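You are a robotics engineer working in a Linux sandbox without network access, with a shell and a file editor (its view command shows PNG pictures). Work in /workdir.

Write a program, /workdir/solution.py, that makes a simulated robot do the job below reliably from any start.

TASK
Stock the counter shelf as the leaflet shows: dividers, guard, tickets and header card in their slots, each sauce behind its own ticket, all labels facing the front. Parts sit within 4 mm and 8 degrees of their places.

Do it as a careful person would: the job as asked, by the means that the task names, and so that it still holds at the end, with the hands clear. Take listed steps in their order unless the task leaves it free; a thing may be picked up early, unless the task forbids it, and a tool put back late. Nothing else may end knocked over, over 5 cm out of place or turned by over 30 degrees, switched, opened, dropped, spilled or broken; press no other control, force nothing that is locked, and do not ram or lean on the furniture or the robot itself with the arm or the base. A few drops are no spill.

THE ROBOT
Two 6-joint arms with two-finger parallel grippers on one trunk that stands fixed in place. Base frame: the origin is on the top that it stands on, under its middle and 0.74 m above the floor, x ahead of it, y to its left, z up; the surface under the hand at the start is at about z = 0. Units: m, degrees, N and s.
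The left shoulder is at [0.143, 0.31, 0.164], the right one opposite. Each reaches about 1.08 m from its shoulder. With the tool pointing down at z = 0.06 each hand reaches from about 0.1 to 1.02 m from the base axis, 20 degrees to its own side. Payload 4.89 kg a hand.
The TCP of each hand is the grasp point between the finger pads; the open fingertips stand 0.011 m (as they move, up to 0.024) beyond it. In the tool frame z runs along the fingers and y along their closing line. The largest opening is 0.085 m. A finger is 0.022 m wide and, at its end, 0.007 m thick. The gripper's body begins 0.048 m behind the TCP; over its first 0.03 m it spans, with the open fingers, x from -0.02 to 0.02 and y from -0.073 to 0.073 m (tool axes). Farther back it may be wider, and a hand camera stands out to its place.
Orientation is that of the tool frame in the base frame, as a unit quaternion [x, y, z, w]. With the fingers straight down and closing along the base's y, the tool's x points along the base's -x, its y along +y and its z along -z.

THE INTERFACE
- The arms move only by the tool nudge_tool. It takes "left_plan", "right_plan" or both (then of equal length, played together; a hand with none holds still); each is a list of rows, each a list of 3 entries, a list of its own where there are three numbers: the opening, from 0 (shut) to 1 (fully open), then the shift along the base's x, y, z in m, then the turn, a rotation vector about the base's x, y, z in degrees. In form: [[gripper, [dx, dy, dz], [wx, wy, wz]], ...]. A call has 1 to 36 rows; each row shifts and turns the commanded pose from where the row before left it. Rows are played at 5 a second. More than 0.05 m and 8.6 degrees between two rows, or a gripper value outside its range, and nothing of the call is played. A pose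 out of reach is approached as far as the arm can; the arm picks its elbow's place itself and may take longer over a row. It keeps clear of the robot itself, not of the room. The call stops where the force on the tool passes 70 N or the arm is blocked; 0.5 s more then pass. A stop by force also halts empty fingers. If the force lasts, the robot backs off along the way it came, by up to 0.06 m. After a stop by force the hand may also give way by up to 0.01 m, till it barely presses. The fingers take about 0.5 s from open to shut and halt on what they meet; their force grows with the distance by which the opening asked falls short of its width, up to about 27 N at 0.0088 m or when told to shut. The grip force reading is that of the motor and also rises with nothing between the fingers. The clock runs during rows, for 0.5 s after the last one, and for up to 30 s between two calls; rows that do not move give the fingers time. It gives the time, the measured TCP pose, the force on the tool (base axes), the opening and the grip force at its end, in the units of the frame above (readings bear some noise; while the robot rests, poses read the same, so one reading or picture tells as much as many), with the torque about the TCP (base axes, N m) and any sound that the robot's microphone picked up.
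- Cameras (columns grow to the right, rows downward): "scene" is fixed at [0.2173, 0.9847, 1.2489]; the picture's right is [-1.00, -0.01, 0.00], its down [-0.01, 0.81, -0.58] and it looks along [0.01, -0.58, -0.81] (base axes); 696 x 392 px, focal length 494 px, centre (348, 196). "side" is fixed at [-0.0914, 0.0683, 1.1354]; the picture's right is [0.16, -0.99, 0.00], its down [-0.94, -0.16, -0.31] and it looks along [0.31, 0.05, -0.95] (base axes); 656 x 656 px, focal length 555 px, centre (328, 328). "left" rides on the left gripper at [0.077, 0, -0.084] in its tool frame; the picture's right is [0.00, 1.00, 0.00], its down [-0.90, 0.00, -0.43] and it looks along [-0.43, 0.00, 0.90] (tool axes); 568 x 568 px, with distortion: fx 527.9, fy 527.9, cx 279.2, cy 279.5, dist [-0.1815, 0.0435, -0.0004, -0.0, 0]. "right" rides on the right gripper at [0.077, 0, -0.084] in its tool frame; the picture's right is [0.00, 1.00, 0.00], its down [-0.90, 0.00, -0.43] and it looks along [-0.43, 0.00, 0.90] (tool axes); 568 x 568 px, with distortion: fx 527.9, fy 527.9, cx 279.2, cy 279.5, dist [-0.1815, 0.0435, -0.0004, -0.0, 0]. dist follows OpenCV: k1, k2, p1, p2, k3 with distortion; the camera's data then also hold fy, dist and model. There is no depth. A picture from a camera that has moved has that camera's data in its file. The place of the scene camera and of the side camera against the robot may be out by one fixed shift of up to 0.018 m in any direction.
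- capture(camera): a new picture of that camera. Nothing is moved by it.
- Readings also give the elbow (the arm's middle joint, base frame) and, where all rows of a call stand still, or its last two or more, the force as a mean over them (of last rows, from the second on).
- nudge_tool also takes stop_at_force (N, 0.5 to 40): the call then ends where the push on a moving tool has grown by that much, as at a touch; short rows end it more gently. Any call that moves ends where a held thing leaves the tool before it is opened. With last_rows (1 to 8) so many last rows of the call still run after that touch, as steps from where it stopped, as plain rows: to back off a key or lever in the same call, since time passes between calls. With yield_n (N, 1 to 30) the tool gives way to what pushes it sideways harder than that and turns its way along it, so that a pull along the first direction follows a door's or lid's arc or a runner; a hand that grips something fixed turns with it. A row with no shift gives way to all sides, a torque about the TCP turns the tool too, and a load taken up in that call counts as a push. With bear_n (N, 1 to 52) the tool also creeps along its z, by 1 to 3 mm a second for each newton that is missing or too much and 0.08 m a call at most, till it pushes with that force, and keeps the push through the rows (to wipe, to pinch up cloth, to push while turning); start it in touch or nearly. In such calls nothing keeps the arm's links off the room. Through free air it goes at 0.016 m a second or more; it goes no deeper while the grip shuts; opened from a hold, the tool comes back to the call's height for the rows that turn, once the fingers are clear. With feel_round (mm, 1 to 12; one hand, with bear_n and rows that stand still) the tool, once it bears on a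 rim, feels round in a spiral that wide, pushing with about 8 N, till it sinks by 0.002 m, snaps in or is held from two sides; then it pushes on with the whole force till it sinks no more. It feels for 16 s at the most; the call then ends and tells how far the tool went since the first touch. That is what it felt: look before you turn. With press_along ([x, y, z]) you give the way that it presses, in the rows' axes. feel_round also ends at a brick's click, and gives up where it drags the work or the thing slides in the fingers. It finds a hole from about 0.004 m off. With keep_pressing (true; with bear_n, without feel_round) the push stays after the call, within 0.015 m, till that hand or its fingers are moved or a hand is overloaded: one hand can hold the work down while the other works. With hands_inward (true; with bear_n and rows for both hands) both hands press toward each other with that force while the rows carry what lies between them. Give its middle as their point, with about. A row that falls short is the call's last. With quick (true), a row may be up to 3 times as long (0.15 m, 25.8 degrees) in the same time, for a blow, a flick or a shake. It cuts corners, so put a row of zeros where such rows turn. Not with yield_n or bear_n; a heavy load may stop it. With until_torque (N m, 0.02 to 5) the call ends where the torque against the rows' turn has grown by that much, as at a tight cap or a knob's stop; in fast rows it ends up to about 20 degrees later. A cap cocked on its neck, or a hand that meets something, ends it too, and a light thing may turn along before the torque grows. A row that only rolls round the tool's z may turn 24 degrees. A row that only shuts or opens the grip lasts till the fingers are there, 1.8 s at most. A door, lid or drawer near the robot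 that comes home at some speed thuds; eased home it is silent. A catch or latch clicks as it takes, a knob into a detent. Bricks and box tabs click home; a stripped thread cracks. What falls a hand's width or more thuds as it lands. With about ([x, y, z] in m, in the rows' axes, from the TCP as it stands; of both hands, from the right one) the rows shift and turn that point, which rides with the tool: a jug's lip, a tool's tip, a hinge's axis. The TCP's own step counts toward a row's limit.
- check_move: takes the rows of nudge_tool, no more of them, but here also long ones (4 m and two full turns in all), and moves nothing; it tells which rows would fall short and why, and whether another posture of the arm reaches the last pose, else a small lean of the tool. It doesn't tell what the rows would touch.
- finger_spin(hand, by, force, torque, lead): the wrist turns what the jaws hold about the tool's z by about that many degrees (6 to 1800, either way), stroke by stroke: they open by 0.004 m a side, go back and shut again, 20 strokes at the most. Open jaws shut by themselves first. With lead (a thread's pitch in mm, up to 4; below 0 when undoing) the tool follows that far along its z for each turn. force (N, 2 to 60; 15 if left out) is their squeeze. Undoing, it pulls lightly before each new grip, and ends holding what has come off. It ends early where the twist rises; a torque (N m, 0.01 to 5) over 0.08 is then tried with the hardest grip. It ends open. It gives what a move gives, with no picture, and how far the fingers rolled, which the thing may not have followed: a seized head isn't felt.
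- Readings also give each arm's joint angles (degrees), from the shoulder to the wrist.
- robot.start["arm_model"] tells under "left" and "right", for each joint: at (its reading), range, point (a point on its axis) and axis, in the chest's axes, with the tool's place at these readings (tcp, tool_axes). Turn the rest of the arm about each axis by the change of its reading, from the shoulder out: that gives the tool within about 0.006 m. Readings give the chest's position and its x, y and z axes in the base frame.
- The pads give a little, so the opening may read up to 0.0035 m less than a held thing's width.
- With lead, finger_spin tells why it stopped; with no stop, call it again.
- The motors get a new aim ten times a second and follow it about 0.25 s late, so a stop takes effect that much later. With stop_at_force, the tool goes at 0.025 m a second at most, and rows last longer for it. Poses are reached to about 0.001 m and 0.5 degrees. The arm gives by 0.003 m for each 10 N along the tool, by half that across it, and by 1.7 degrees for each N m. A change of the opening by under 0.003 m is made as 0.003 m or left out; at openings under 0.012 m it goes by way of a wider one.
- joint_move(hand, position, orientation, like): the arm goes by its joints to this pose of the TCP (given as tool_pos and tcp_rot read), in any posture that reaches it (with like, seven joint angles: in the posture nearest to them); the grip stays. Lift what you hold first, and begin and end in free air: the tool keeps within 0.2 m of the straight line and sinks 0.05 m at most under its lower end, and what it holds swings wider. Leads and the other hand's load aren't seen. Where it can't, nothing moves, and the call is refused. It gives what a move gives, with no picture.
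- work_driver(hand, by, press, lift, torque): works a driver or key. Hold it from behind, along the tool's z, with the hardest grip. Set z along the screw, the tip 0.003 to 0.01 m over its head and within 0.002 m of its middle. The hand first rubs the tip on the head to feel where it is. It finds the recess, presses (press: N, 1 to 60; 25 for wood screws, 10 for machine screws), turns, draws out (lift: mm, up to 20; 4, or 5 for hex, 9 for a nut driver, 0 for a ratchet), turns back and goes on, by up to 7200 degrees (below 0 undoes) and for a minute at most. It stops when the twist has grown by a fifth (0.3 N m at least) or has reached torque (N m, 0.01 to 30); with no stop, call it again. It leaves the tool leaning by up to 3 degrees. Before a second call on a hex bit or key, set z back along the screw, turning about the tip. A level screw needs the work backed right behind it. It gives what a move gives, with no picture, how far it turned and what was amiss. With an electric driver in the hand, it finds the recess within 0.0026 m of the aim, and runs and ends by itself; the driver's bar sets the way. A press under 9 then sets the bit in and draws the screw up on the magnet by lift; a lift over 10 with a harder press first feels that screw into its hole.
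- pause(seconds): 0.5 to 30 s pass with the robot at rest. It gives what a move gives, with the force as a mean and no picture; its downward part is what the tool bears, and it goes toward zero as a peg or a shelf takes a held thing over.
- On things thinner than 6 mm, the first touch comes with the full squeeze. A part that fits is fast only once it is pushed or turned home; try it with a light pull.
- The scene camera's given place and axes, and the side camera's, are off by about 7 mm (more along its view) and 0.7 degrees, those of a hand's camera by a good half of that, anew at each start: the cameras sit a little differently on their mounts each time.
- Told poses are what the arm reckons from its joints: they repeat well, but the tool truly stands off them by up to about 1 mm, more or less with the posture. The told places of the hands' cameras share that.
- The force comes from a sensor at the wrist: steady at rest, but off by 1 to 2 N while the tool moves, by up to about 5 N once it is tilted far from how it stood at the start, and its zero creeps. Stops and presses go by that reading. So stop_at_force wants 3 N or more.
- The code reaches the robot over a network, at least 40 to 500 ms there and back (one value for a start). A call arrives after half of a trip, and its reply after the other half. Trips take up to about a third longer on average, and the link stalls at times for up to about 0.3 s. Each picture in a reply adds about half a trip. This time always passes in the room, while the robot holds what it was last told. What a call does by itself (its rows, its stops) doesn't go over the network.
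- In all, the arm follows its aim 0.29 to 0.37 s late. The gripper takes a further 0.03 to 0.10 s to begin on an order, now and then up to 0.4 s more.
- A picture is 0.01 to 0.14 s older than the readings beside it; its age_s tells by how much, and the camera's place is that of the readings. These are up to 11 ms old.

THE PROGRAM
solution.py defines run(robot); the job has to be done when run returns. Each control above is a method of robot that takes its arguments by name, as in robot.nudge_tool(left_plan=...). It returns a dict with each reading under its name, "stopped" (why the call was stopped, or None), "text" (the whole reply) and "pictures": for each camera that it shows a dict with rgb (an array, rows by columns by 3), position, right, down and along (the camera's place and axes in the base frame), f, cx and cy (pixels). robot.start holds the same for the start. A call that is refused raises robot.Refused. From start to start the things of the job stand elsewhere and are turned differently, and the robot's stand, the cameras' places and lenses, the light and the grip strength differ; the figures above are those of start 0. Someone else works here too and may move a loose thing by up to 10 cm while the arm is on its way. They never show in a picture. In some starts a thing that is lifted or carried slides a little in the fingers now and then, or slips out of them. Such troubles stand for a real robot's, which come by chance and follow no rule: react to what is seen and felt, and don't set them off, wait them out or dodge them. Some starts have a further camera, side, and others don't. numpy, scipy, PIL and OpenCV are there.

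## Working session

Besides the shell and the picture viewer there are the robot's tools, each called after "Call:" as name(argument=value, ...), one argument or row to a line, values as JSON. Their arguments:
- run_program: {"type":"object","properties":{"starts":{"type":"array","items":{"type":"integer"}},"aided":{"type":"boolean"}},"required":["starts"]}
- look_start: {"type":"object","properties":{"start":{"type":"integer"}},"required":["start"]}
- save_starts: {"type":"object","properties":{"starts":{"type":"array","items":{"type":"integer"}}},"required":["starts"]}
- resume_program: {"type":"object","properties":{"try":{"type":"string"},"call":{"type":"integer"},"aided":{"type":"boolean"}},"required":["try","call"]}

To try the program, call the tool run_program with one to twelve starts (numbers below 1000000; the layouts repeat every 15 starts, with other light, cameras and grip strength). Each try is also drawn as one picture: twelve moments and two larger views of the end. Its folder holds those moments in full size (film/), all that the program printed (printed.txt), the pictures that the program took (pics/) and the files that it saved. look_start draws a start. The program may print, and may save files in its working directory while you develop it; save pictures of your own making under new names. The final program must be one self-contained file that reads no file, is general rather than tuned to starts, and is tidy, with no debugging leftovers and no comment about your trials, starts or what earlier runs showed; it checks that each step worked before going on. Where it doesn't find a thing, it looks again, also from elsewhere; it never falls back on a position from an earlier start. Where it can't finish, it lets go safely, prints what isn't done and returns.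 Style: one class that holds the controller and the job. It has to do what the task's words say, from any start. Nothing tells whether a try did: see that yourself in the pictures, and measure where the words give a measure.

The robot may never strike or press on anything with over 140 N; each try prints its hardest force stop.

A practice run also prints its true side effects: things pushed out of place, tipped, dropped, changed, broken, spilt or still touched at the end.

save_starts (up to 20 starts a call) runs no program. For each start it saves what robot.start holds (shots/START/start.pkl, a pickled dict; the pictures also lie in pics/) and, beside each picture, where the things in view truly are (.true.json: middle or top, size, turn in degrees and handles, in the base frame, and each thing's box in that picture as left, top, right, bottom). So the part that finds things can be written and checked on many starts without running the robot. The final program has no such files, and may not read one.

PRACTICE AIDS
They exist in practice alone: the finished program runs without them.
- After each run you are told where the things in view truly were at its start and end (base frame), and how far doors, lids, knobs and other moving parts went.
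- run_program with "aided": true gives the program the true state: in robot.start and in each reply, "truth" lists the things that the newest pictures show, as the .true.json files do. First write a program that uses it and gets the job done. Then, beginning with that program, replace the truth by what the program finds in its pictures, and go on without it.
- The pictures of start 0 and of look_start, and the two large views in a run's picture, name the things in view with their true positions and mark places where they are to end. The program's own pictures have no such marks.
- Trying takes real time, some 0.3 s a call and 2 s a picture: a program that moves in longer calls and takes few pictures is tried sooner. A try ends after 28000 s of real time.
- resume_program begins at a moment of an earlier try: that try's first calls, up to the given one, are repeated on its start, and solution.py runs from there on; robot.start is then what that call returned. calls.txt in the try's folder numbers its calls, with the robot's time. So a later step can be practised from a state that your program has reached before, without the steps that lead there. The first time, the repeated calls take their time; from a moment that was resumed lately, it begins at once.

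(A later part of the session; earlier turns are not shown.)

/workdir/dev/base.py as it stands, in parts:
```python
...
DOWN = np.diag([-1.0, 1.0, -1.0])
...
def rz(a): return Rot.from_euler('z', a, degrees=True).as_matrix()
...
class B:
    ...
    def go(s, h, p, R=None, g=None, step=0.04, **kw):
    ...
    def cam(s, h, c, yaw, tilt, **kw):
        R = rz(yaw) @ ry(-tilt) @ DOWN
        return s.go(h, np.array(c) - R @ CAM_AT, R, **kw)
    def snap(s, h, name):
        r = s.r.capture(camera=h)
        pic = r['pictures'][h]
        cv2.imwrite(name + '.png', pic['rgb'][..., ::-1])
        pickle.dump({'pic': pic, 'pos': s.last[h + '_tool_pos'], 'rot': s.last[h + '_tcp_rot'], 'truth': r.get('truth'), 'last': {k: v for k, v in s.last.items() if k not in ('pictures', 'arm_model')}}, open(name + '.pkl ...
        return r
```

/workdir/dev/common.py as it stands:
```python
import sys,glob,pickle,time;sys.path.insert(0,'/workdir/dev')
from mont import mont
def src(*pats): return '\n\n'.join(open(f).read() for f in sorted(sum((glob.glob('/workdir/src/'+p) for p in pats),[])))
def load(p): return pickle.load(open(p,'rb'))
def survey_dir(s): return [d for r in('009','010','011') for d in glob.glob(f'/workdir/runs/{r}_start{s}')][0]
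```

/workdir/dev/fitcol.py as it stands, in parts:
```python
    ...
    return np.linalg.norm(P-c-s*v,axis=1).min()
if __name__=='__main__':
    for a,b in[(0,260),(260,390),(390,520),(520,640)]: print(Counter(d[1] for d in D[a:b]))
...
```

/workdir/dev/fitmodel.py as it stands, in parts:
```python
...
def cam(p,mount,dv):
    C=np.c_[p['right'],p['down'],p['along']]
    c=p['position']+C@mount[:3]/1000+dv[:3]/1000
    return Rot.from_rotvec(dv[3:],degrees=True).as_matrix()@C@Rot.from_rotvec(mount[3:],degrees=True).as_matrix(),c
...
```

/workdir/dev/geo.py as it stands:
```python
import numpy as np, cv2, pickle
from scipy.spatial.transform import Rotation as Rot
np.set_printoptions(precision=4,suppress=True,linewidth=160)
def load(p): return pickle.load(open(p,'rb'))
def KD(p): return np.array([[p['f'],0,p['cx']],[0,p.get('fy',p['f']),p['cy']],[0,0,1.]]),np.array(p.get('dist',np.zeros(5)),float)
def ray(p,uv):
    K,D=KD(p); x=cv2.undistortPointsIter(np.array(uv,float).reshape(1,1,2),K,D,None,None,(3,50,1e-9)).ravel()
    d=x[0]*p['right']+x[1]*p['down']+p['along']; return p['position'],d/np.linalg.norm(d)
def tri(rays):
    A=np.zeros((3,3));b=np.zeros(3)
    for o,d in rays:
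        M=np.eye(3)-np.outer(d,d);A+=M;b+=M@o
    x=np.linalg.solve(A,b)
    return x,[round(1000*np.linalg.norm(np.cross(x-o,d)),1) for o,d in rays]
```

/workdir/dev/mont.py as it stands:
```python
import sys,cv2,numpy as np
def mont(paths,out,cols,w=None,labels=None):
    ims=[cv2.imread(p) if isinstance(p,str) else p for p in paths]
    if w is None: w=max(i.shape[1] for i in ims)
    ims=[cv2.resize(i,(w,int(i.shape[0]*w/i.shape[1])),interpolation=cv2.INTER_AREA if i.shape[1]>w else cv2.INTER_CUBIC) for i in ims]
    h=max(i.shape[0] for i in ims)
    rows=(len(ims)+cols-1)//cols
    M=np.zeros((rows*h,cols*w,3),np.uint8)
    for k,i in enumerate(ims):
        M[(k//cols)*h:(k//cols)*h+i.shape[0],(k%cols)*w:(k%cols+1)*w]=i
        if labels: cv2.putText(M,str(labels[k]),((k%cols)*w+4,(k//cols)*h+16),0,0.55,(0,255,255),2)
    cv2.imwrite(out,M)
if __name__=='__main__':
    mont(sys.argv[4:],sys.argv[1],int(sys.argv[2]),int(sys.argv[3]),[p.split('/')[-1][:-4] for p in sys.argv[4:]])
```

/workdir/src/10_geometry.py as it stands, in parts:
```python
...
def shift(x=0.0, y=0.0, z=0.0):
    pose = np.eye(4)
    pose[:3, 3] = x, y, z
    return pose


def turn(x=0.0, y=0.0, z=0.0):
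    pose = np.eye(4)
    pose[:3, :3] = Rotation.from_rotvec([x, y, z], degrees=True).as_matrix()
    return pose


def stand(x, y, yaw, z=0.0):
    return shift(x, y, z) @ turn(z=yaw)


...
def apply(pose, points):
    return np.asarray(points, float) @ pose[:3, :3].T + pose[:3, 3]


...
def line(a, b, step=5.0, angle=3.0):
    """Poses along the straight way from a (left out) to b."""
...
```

View /workdir/dev/m0.png

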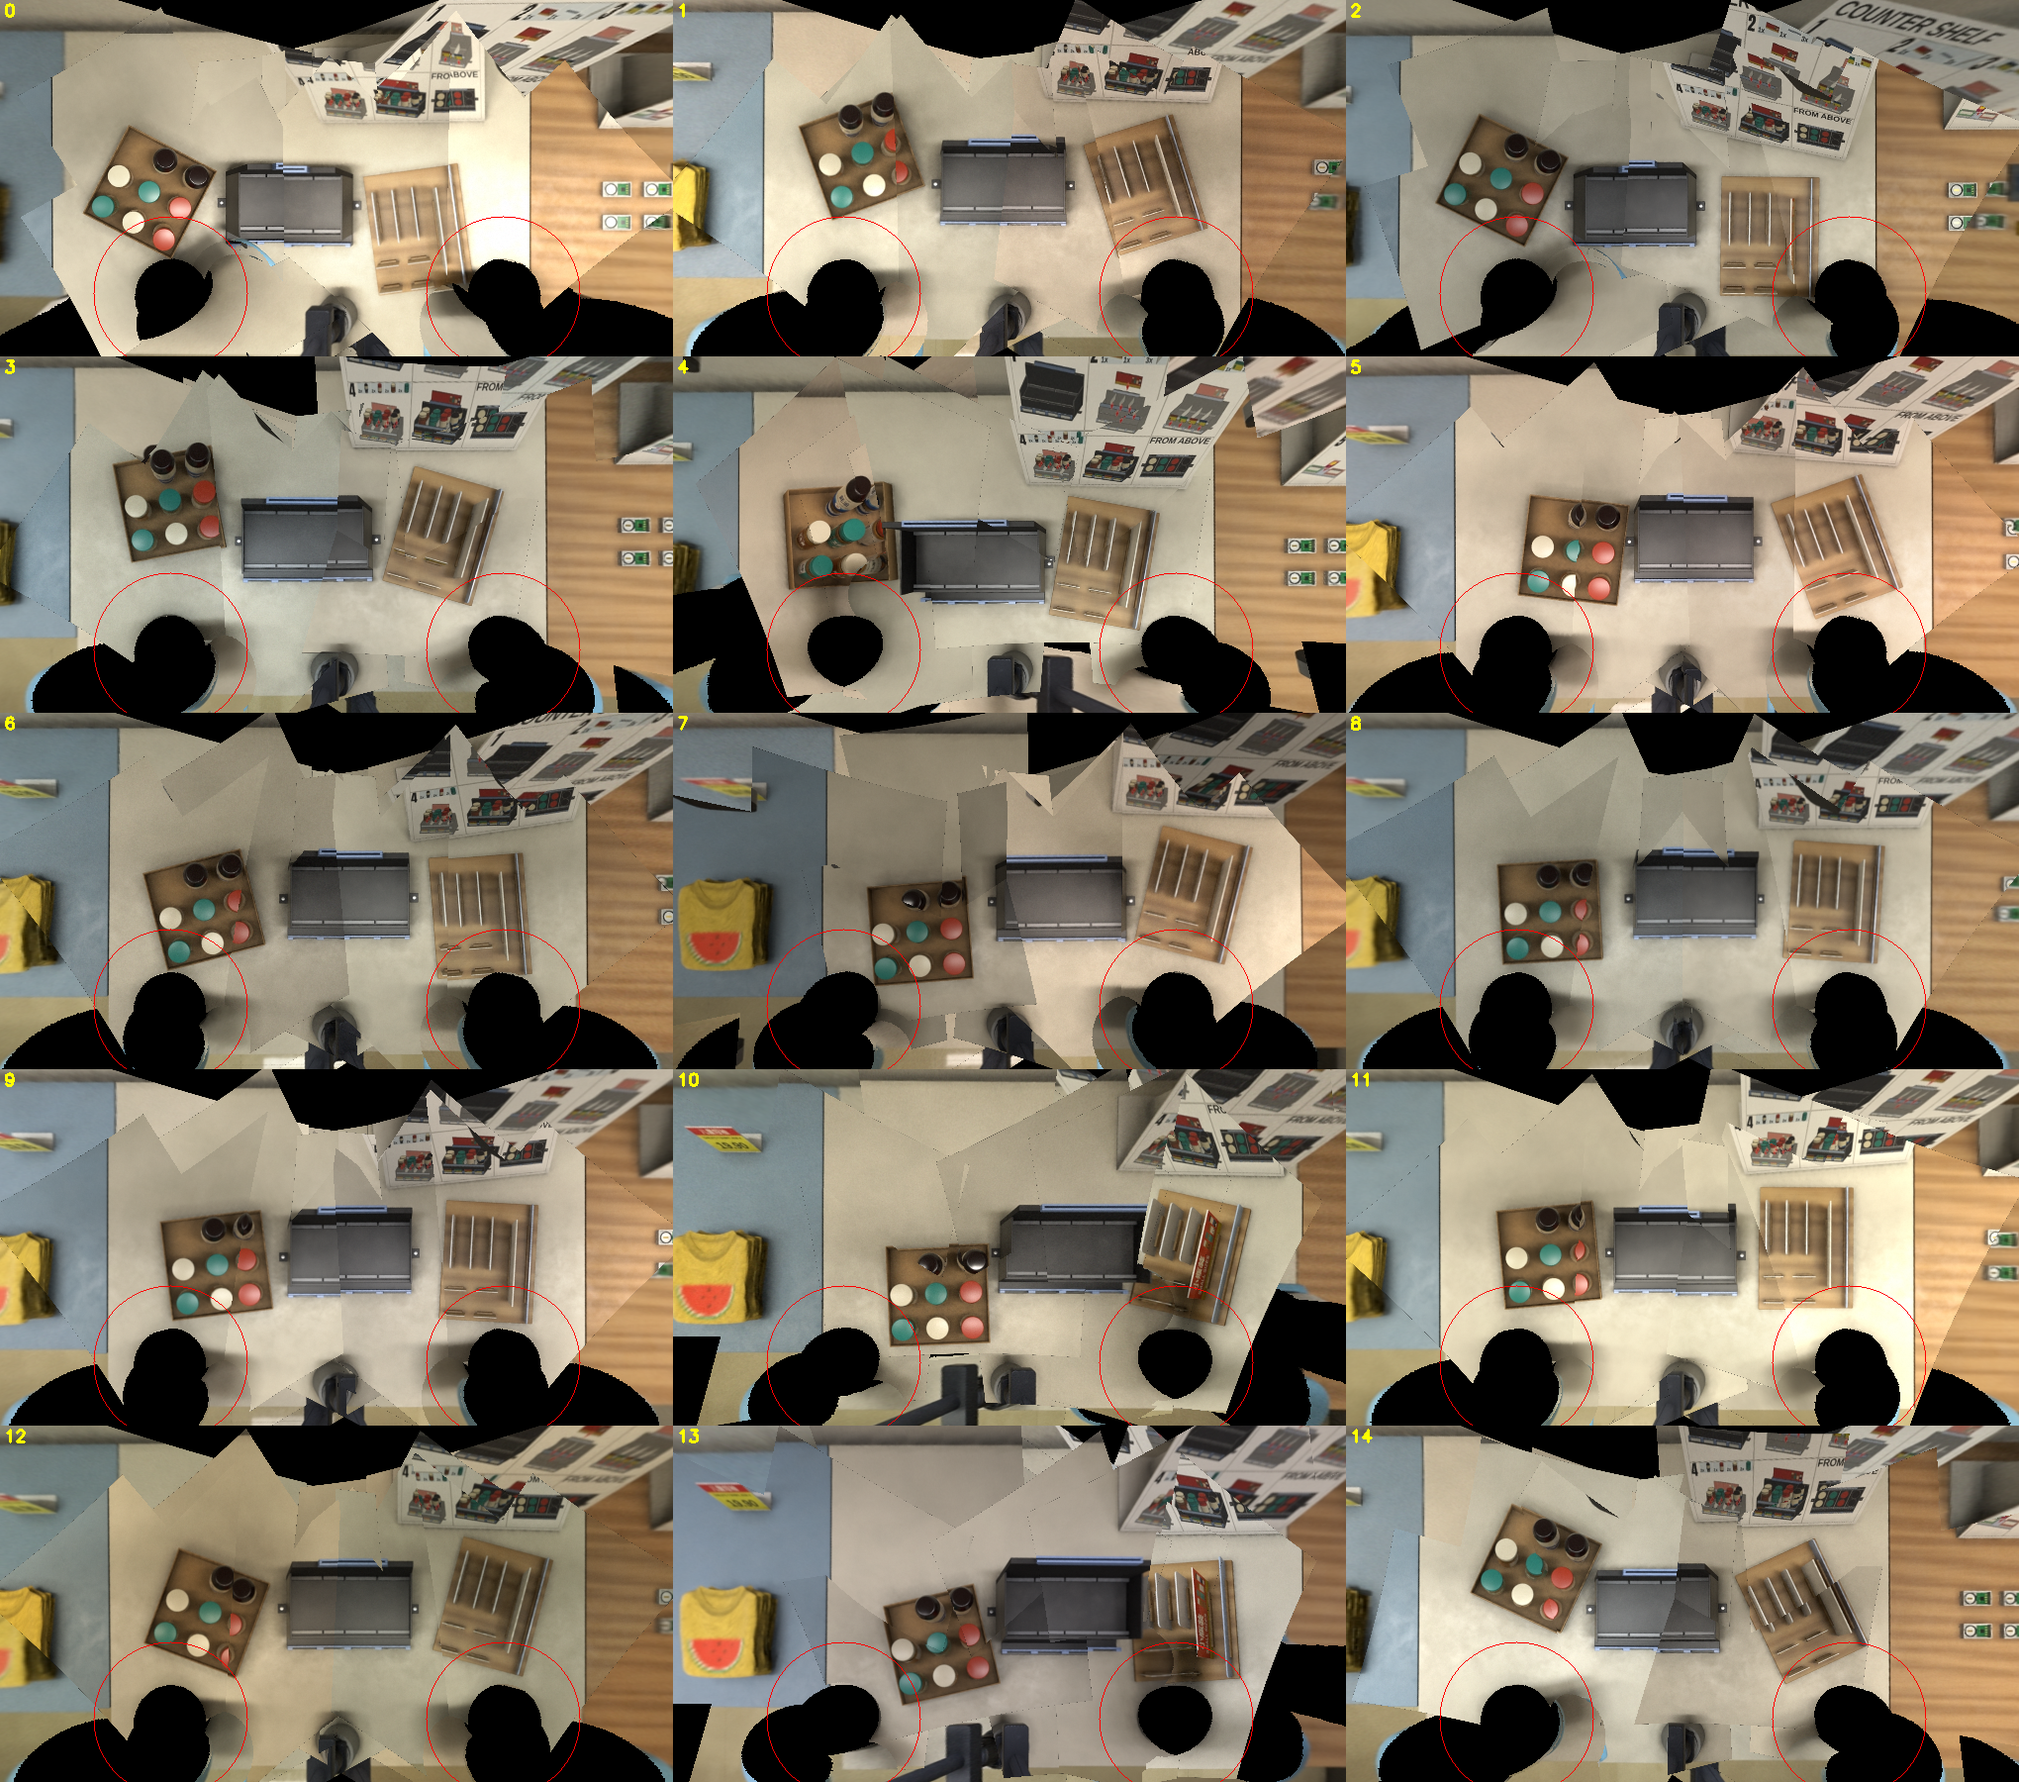

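```bash
cd /workdir; sed "s/^        print(h, 'go'.*$//" dev/base.py > solution.py; cat >> solution.py <<'E'
def run(robot):
    b = B(robot); T = robot.start['truth']
    T = T['things'] if isinstance(T, dict) else T
    b.cam('right', [0.42, -0.04, 0.33], 90, 55)
    g = [t for t in T if 'small' in t['name']]
    jars = [([0.478, 0.401], 0.122, -125, 'oys'), ([0.431, 0.301], 0.100, -55, 'hot'), ([0.404, 0.374], 0.084, -90, 'ses'), ([0.378, 0.448], 0.084, -150, 'pea')]
    for xy, top, yaw, nm in jars:
        dz = -0.008 if nm == 'oys' else 0.002
        R = rz(17 + (45 if nm == 'ses' else 0)) @ DOWN
        b.go('left', xy + [0.25], R, g=0.78); b.snap('left', nm + '_h')
        b.go('left', xy + [top + dz], R, stop_at_force=8); b.snap('left', nm + '_o')
        b.go('left', xy + [top + dz], R, g=0.0); robot.pause(seconds=0.7); b.snap('left', nm + '_g')
        b.go('left', xy + [0.3], R); b.snap('left', nm + '_l')
        print(nm, b.last['left_opening'], b.last['left_contact_force'], b.last['left_grip_force'])
        for k, a in enumerate(range(-150, 151, 30)):
            if k == 0: b.go('left', [0.42, 0.16, 0.35], rz(-60) @ DOWN)
            b.go('left', [0.42, 0.16, 0.35], rz(a - 15) @ DOWN); b.snap('right', f'{nm}{k}')
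        b.go('left', xy + [0.3], R); b.snap('left', nm + '_m')
        b.go('left', xy + [top + dz + 0.01], R); b.go('left', xy + [top + dz - 0.002], R, stop_at_force=5)
        print(b.last['left_tool_pos'], b.last['left_contact_force'])
        b.go('left', b.aim['left'][0], R, g=0.78); b.go('left', xy + [0.25], R)
    b.go('left', [0.4, 0.4, 0.4], DOWN)
    b.go('right', [0.42, -0.2, 0.35], DOWN)
    for k, (c, yaw, tilt) in enumerate([([0.25, -0.33, 0.3], 17, 0), ([0.36, -0.42, 0.27], 107, 0), ([0.42, -0.3, 0.27], -150, 0), ([0.3, -0.2, 0.26], -73, 0), ([0.3, -0.3, 0.4], 0, 30), ([0.33, -0.35, 0.3], 0, 45)]):
        if k == 2: b.go('right', [0.4, -0.3, 0.25], DOWN)
        b.cam('right', c, yaw, tilt); b.snap('right', f'r{k}')
    b.go('right', [0.4, -0.6, 0.4], DOWN)
    for k, (c, yaw, tilt) in enumerate([([0.11, -0.2, 0.22], -30, 15), ([0.16, -0.27, 0.25], -10, -10)]):
        b.cam('left', c, yaw, tilt); b.snap('left', f't{k}')
E
```

```text
(no output)
```

Call:
run_program(
  starts=[1],
  aided=true,
)

```text
start 1: the program ran to its end; ended at 286 s after 173 calls; force stops 0; side effects: none; picture: runs/012_start1/film.png
truly, at the start (base frame, m): shelf divider middle [0.343, -0.236, 0.032], turned 17.0 degrees; shelf divider middle [0.357, -0.282, 0.032], turned 17.0 degrees; shelf divider middle [0.372, -0.328, 0.032], turned 17.0 degrees; front guard middle [0.359, -0.436, 0.022], turned 17.0 degrees; header card middle [0.345, -0.393, 0.046], turned 17.0 degrees; peanut butter price ticket middle [0.198, -0.376, 0.028], turned -73.0 degrees; sesame paste price ticket middle [0.257, -0.358, 0.028], turned -73.0 degrees; hot pot dip price ticket middle [0.175, -0.302, 0.028], turned -73.0 degrees; oyster sauce price ticket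 middle [0.234, -0.283, 0.028], turned -73.0 degrees; small sesame paste jar middle [0.304, 0.421, 0.044], turned -20.0 degrees; small peanut butter jar middle [0.331, 0.348, 0.044], turned -105.0 degrees; small hot pot dip jar middle [0.358, 0.274, 0.052], turned 5.0 degrees; small peanut butter jar middle [0.378, 0.448, 0.044], turned -150.0 degrees; small sesame paste jar middle [0.404, 0.374, 0.044], turned -90.0 degrees; small hot pot dip jar middle [0.431, 0.301, 0.052], turned -55.0 degrees; small oyster sauce bottle middle [0.478, 0.401, 0.063], turned -125.0 degrees
truly, at the end (base frame, m): shelf divider middle [0.343, -0.236, 0.032], turned 17.0 degrees; shelf divider middle [0.357, -0.282, 0.032], turned 17.0 degrees; shelf divider middle [0.372, -0.328, 0.032], turned 17.0 degrees; front guard middle [0.359, -0.436, 0.022], turned 17.0 degrees; header card middle [0.345, -0.393, 0.046], turned 17.0 degrees; peanut butter price ticket middle [0.198, -0.376, 0.028], turned -73.0 degrees; sesame paste price ticket middle [0.257, -0.358, 0.028], turned -73.0 degrees; hot pot dip price ticket middle [0.175, -0.302, 0.028], turned -73.0 degrees; oyster sauce price ticket middle [0.234, -0.283, 0.028], turned -73.0 degrees; small sesame paste jar middle [0.305, 0.421, 0.044], turned -20.0 degrees; small peanut butter jar middle [0.331, 0.348, 0.044], turned -105.0 degrees; small hot pot dip jar middle [0.358, 0.275, 0.052], turned 5.0 degrees; small peanut butter jar middle [0.378, 0.448, 0.044], turned -150.0 degrees; small sesame paste jar middle [0.405, 0.374, 0.044], turned -90.0 degrees; small hot pot dip jar middle [0.43, 0.301, 0.052], turned -55.0 degrees; small oyster sauce bottle middle [0.478, 0.402, 0.063], turned -125.0 degrees
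oys 0.0537 [0.0, 0.3, -2.1] 32.9
STOPPED stopped in row 3 (left hand): the force on the tool changed by as much as was asked; the commanded pose now lies on the row's line, as far along as the tool got
[0.4784, 0.4012, 0.1145] [0.1, 0.3, -1.2]
hot 0.0505 [0.0, 0.1, -2.1] 33.1
STOPPED stopped in row 3 (left hand): the force on the tool changed by as much as was asked; the commanded pose now lies on the row's line, as far along as the tool got
[0.4299, 0.3013, 0.1023] [-0.1, 0.6, -0.3]
ses 0.0513 [-0.2, 0.0, -1.4] 32.7
STOPPED stopped in row 3 (left hand): the force on the tool changed by as much as was asked; the commanded pose now lies on the row's line, as far along as the tool got
[0.4044, 0.3738, 0.0862] [-0.3, 0.0, 1.4]
pea 0.0505 [-0.2, 0.1, -1.8] 32.4
STOPPED stopped in row 3 (left hand): the force on the tool changed by as much as was asked; the commanded pose now lies on the row's line, as far along as the tool got
[0.378, 0.4474, 0.0864] [0.0, 0.0, 1.2]
```

```bash
cd /workdir; python3 - <<'E'
import sys;sys.path.insert(0,'dev')
from common import *
import cv2
D='runs/012_start1/';ims=[]
for nm in('oys','hot','ses','pea'):
    ims+=[cv2.imread(D+f'{nm}_{k}.png')[::-1,::-1].copy() for k in 'hl']+[cv2.imread(D+f'{nm}{k}.png')[::-1,::-1].copy() for k in(0,4,8)]
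mont(ims,'dev/m0.png',5,340)
mont([cv2.imread(D+f'{k}.png')[::-1,::-1].copy() for k in('r0','r1','r2','r3','r4','r5','t0','t1')],'dev/m1.png',4,450)
E
```

```text
(no output)
```

View /workdir/dev/m0.png

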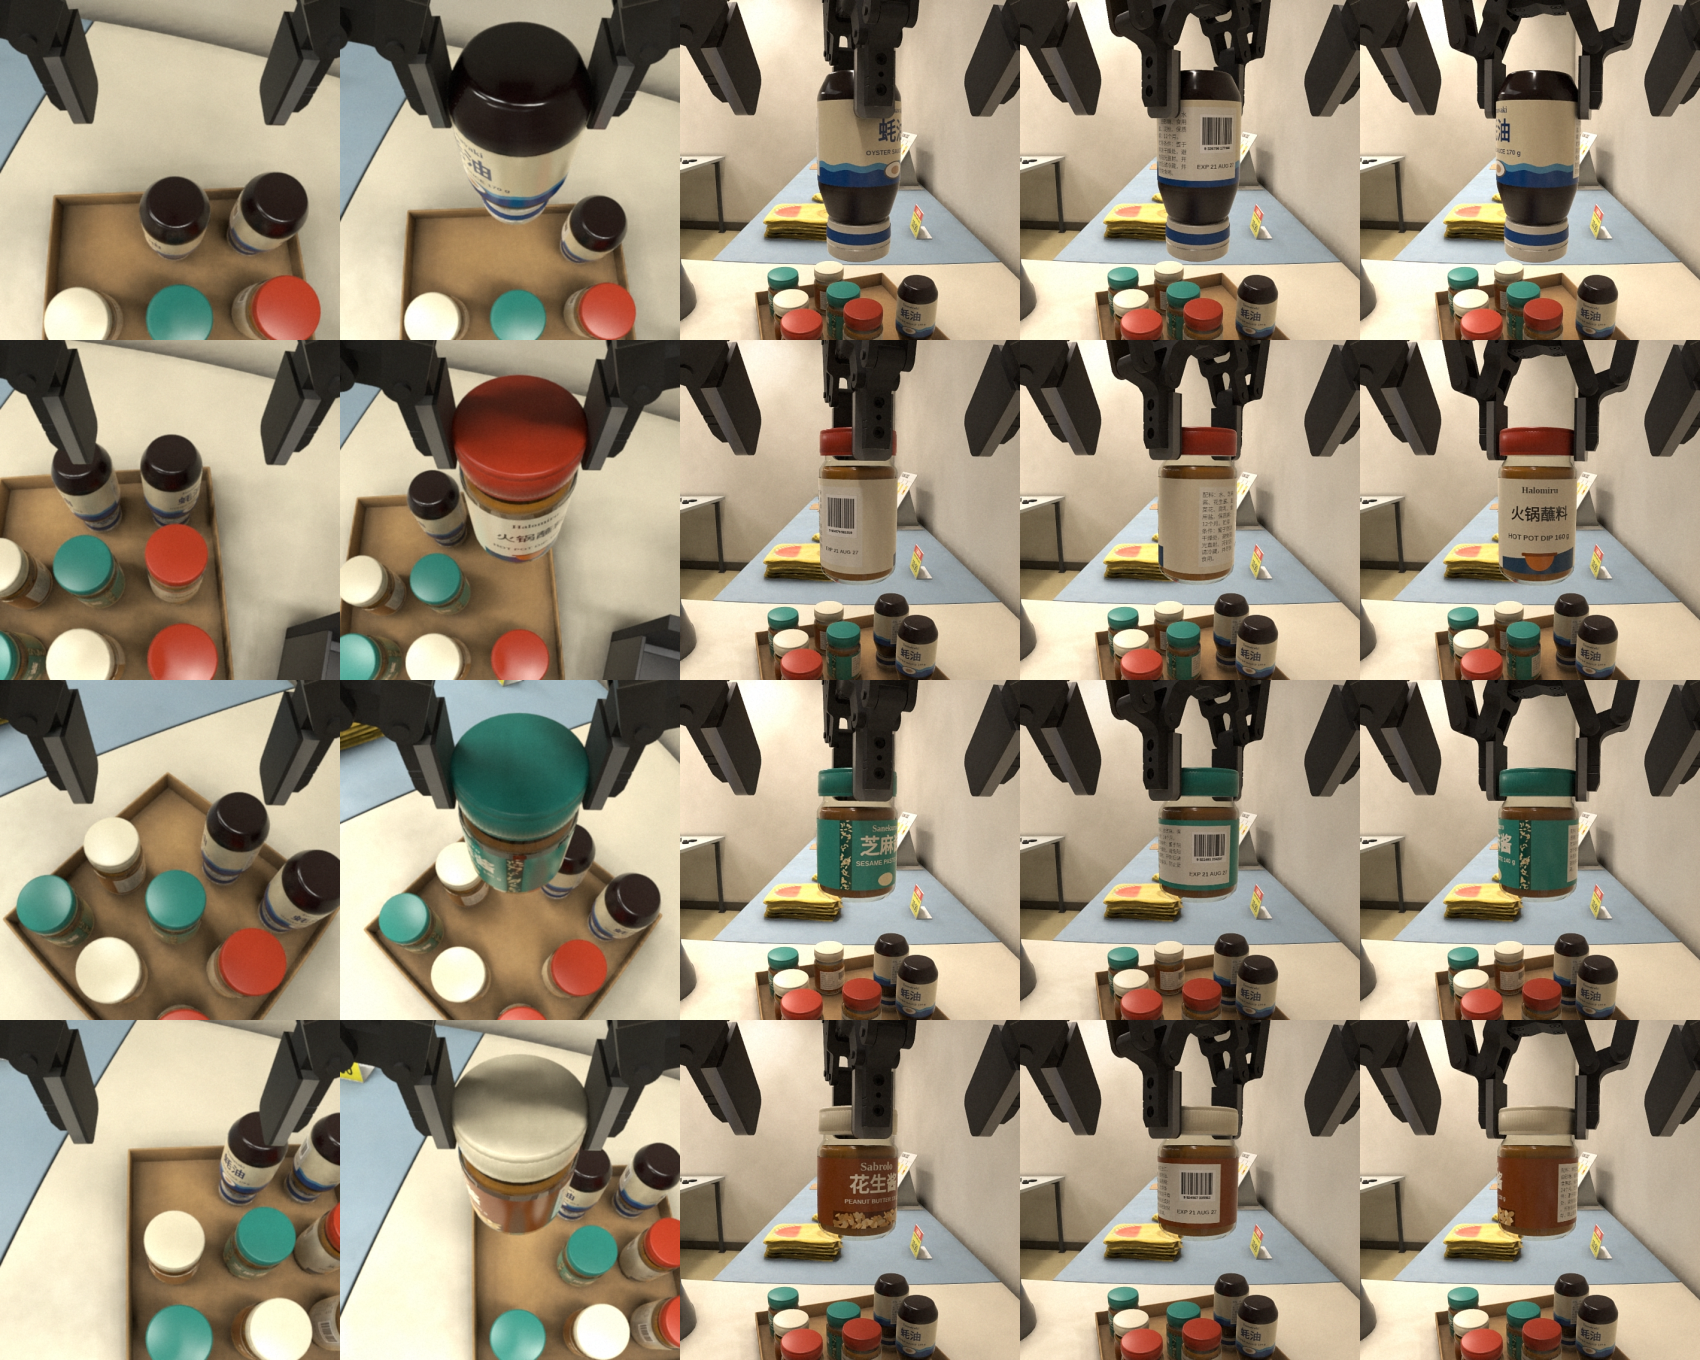

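View /workdir/dev/m1.png

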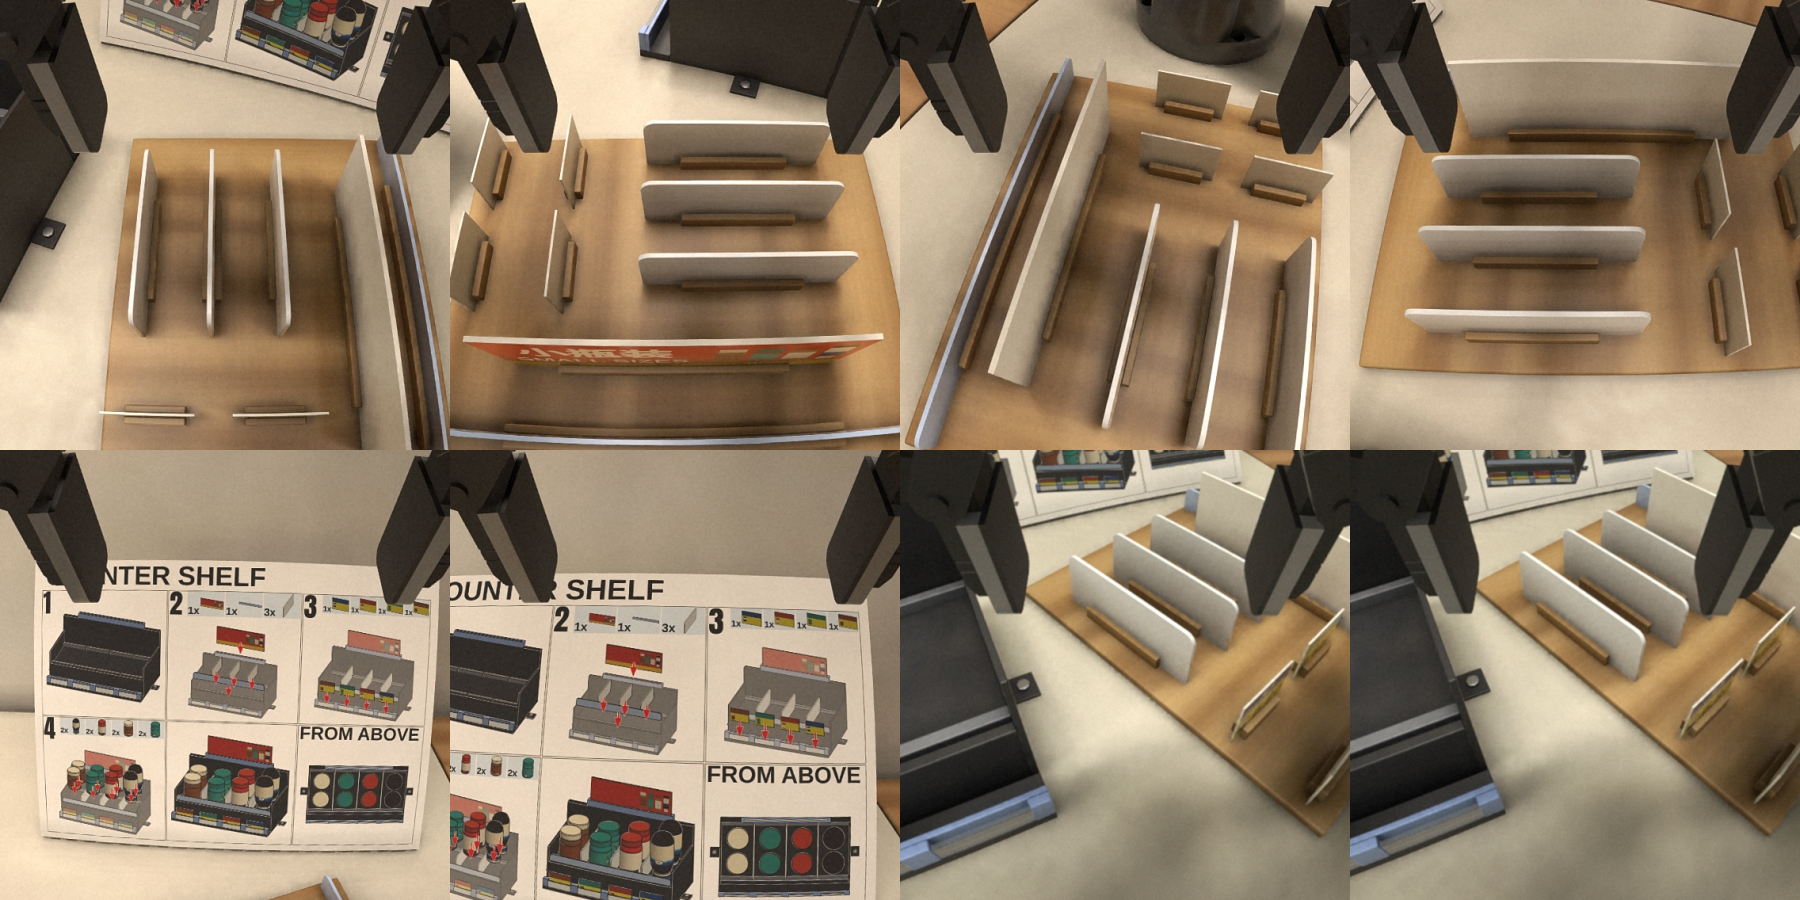

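```bash
cd /workdir; cat > /tmp/a.py <<'E'
import sys;sys.path.insert(0,'/workdir/dev')
from common import *
exec(src('[012]*.py'))
np.set_printoptions(precision=1,suppress=True,linewidth=160)
D='/workdir/runs/012_start1/'
def V(f):
    d=load(f);p=d['pic'];return SimpleNamespace(rgb=p['rgb'],c=1000*np.array(p['position']),C=np.c_[p['right'],p['down'],p['along']],k=p['dist'],f=p['f'],o=np.array([p['cx'],p['cy']]),last=d['last'])
def project(v,P):
    x=(P-v.c)@v.C;z=np.maximum(x[...,2:],1);u=x[...,:2]/z;r2=np.minimum(dot(u,u),1.2)[...,None]
    return (u*(1+v.k[0]*r2+v.k[1]*r2**2)*v.f+v.o).astype(np.float32)
def plane(v,T,us,vs,res,g):
    u,w=np.meshgrid(np.arange(*us,res),np.arange(vs[1],vs[0],-res));uv=project(v,apply(T,np.stack([u,w,0*u],-1)))
    im=cv2.remap(v.rgb[...,::-1],uv[...,0],uv[...,1],cv2.INTER_CUBIC);im=(255*(im/255.)**.7).astype(np.uint8);o=im.copy()
    for a in range(-600,600,g):
        x=int((a-us[0])/res);cv2.line(o,(x,0),(x,9999),(0,0,255));cv2.putText(im,str(a),(x-8,im.shape[0]-4),0,.35,(0,0,255))
        y=int((vs[1]-a)/res);cv2.line(o,(0,y),(9999,y),(0,0,255));cv2.putText(im,str(a),(0,y),0,.35,(0,0,255))
    return cv2.addWeighted(im,.75,o,.25,0)
if __name__=='__main__':
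    ims=[]
    for nm,z0 in(('oys',350-110),('hot',350-98),('ses',350-82),('pea',350-82)):
        v=V(D+nm+'8.pkl');ims.append(plane(v,shift(420,160,z0)@turn(x=90),(-45,45),(-10,130),.2,10))
    mont(ims,'dev/m0.png',4)
    ims=[plane(V(D+f'r{k}.pkl'),stand(359,-436,17,z),(-180,180),(-40,240),.4,20) for k,z in((1,8),(3,16))]
    ims.append(plane(V(survey_dir(1)+'/sl0.pkl'),stand(404.3,374.3,20,25),(-180,180),(-140,140),.4,20))
    ims.append(plane(V(D+'hot_h.pkl'),stand(404.3,374.3,20,25),(-180,180),(-140,140),.4,20))
    mont(ims,'dev/m1.png',2)
E
cp /tmp/a.py dev/plane.py; python3 /tmp/a.py
```

```text
(no output)
```

View /workdir/dev/m0.png

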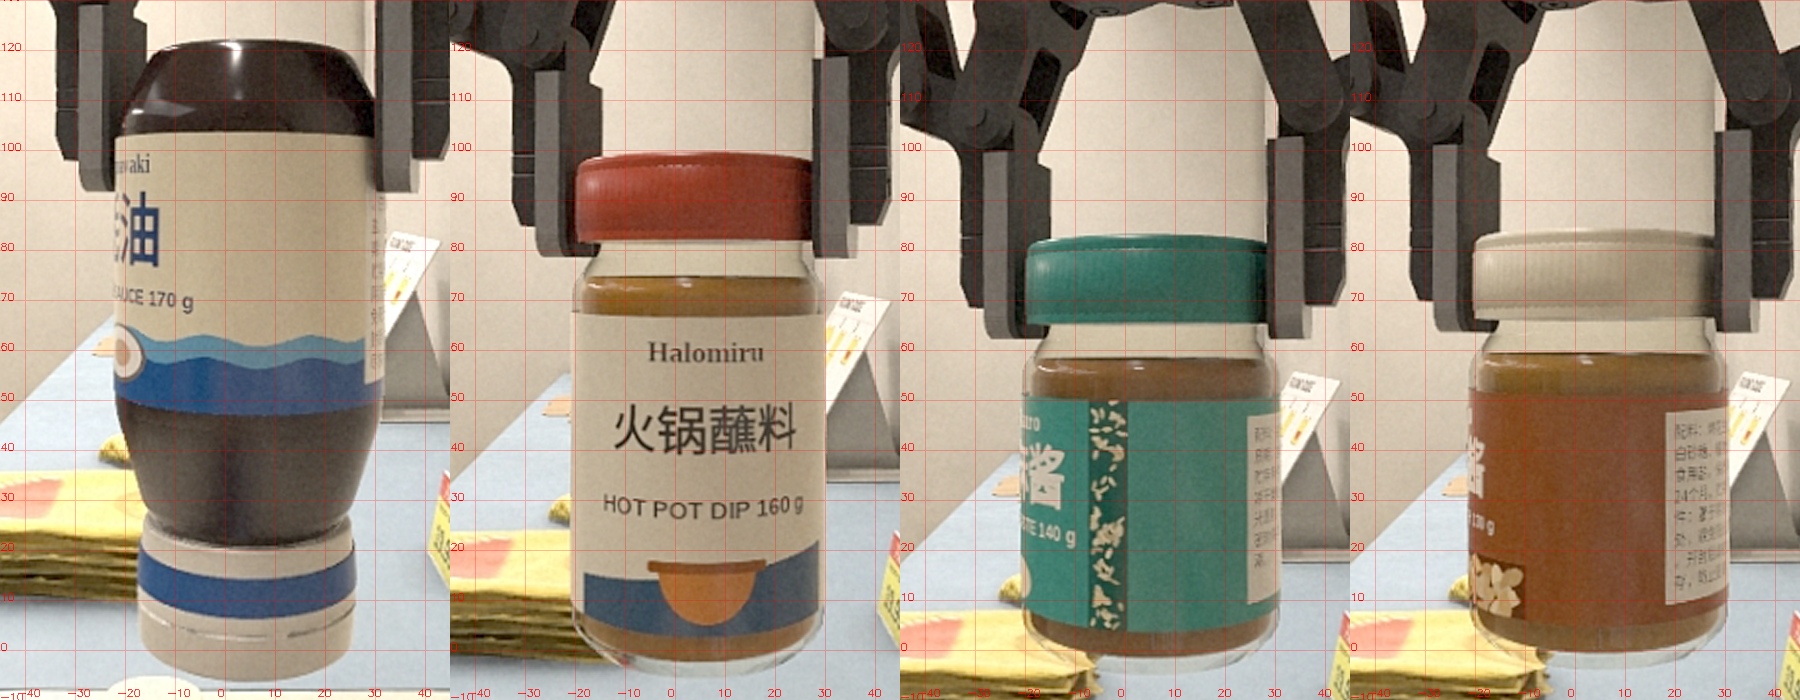

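View /workdir/dev/m1.png

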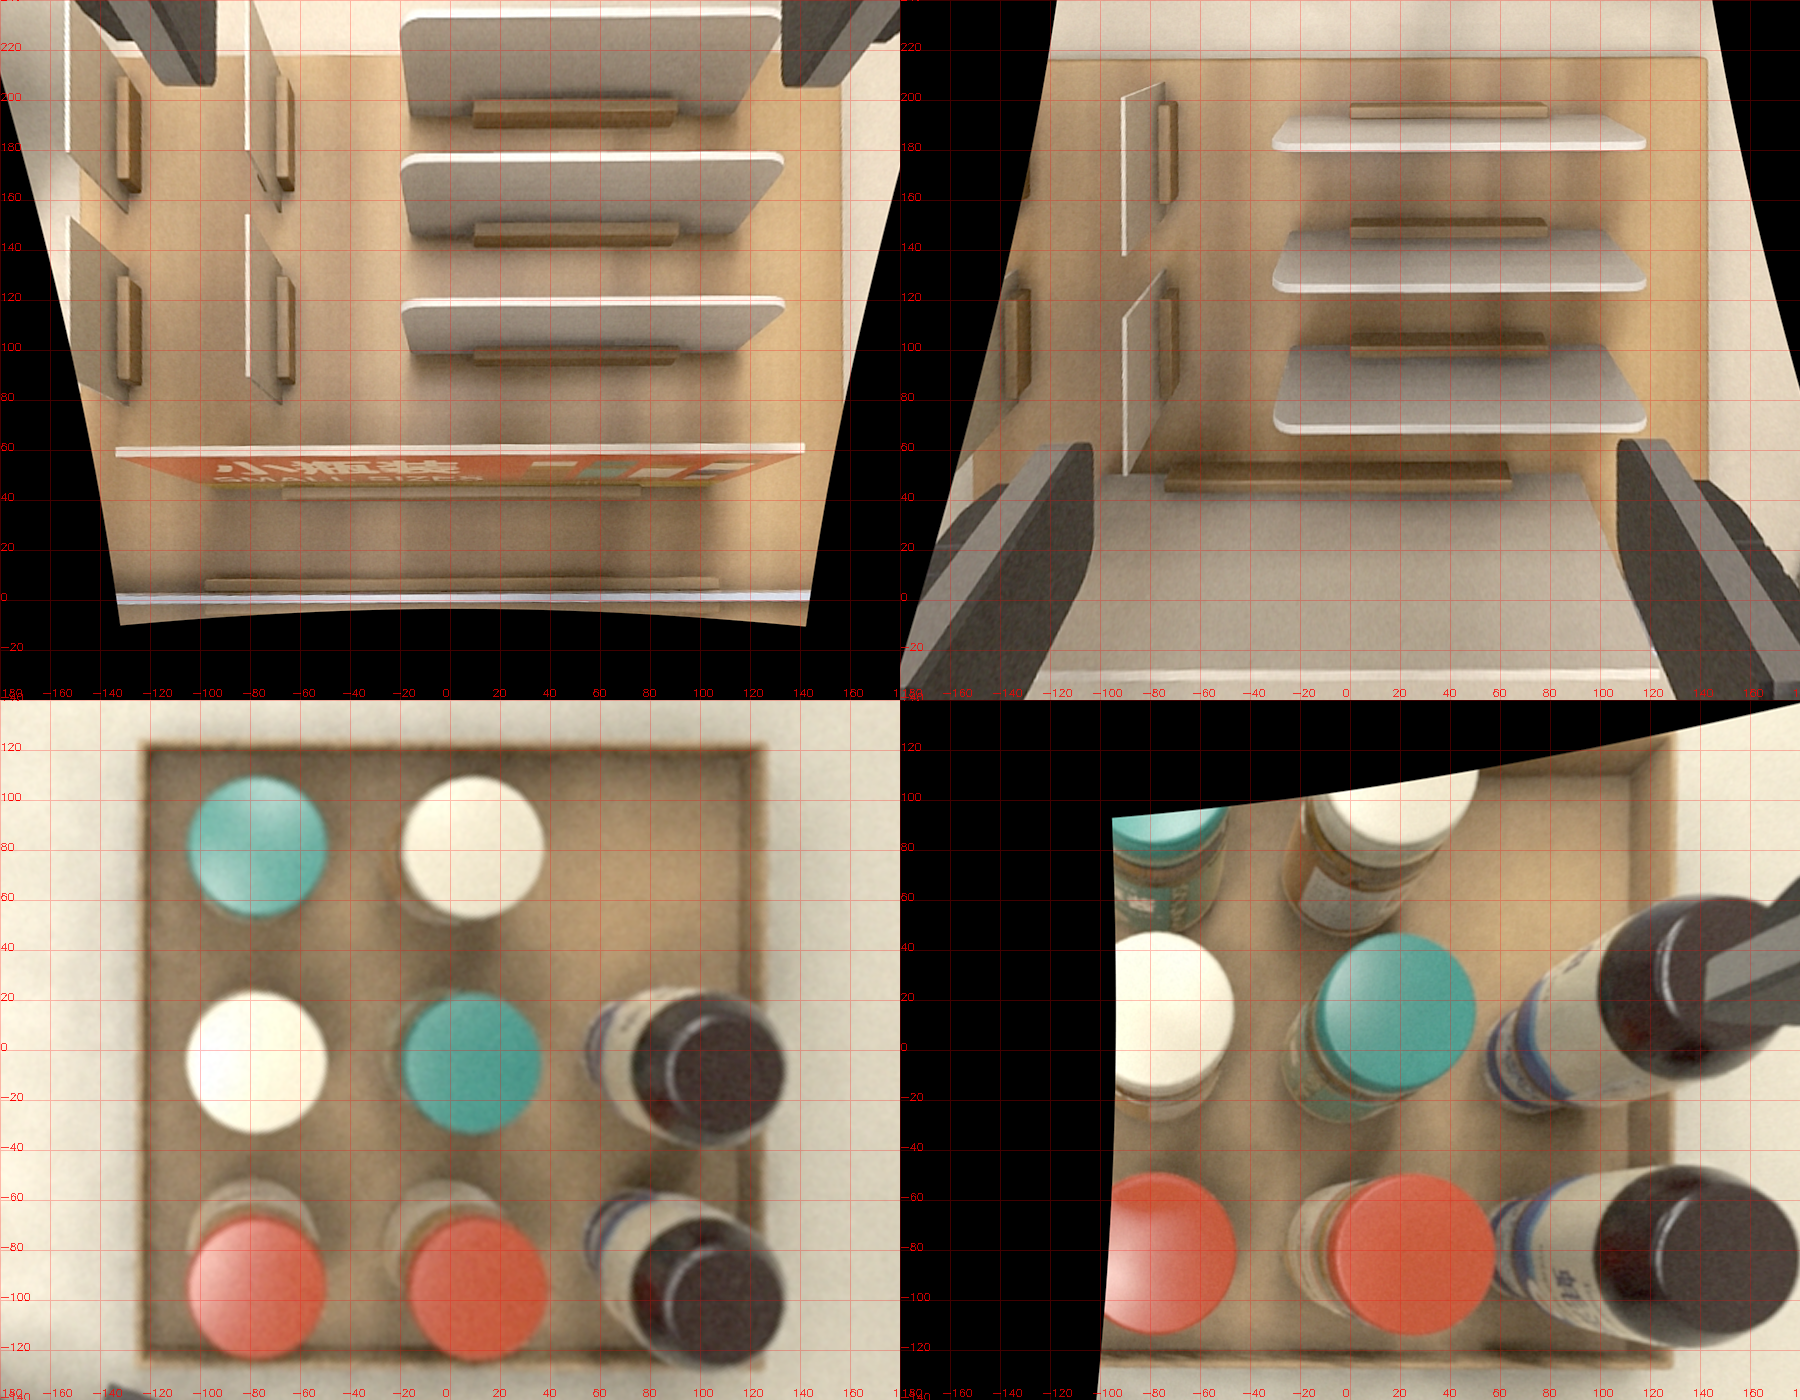

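```bash
cd /workdir; python3 - <<'E'
import sys;sys.path.insert(0,'dev')
from geo import *
D='runs/012_start1/'
P={k:load(D+k+'.pkl')['pic'] for k in('r4','r5','r0')}
s=568/450
def px(x,y): return (567-x*s,567-y*s)
# panel features in r4 / r5 montage coordinates
for nm,a,b in [('top right',(415,572-450),(866-450,577-450)),('mid cross R',(299,722-450),(703-450,761-450)),('top cross R',(300,597-450),(713-450,603-450)),('cream back',(320,779-450),(735-450,835-450)),('mid cross L',(168,716-450),(540-450,756-450))]:
    print(nm,tri([ray(P['r4'],px(*a)),ray(P['r5'],px(*b))]))
for a in[(42,838-450),(419,851-450)]:
    o,d=ray(P['r4'],px(*a));print(o-d*o[2]/d[2])
E
```

```text
top right (array([ 0.666 , -0.4904,  0.2713]), [np.float64(12.4), np.float64(12.4)])
mid cross R (array([ 0.6132, -0.3712,  0.1329]), [np.float64(0.7), np.float64(0.7)])
top cross R (array([ 0.6649, -0.3733,  0.2451]), [np.float64(5.0), np.float64(5.0)])
cream back (array([ 0.5821, -0.3948,  0.085 ]), [np.float64(0.4), np.float64(0.4)])
mid cross L (array([ 0.622 , -0.24  ,  0.1306]), [np.float64(2.0), np.float64(2.0)])
[ 0.5609 -0.0927  0.    ]
[ 0.5471 -0.5148  0.    ]
```

```bash
cd /workdir; cat > /tmp/a.py <<'E'
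import sys;sys.path.insert(0,'/workdir/dev')
from plane import *
from scipy.optimize import minimize
VS=[V(D+k+'.pkl') for k in('r4','r5','r0','r3')]+[V(survey_dir(1)+f'/sr{k}.pkl') for k in(2,3)]
def T(x): return stand(554+x[0],-304,-91.9+x[1])@turn(x=90-x[2])
u,w=np.meshgrid(np.arange(-200,200,2.),np.arange(10,280,2.))
def cost(x,sg):
    I=[];M=[]
    for v in VS:
        uv=project(v,apply(T(x),np.stack([u,w,0*u],-1)));m=np.ones((568,568),np.uint8);m[350:,:110]=0;m[350:,430:]=0
        g=np.log(v.rgb.mean(2).astype(np.float32)+20);i=cv2.remap(g,uv[...,0],uv[...,1],1,borderMode=1)
        I.append(cv2.GaussianBlur(i,(0,0),sg)-cv2.GaussianBlur(i,(0,0),sg*4));M.append(cv2.erode(cv2.remap(m,uv[...,0],uv[...,1],0),np.ones((9,9))))
    c=0
    for i,j in((0,1),(0,2),(0,4),(0,5),(1,4)):
        m=(M[i]&M[j])>0;c-=np.corrcoef(I[i][m],I[j][m])[0,1]
    return c
x=[0,0,22]
for sg in(3,1): s=minimize(cost,x,args=(sg,),method='Nelder-Mead',options=dict(initial_simplex=np.r_[[x],x+np.diag([4,1,2])]));x=s.x;print(x,s.fun)
cv2.imwrite('dev/m0.png',plane(VS[0],T(x),(-230,230),(-20,320),.4,20))
E
python3 /tmp/a.py
```

```text
[-5.4  0.2 25.6] -4.671047663794144
[ 2.1  0.3 23.7] -3.011349659106965
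```

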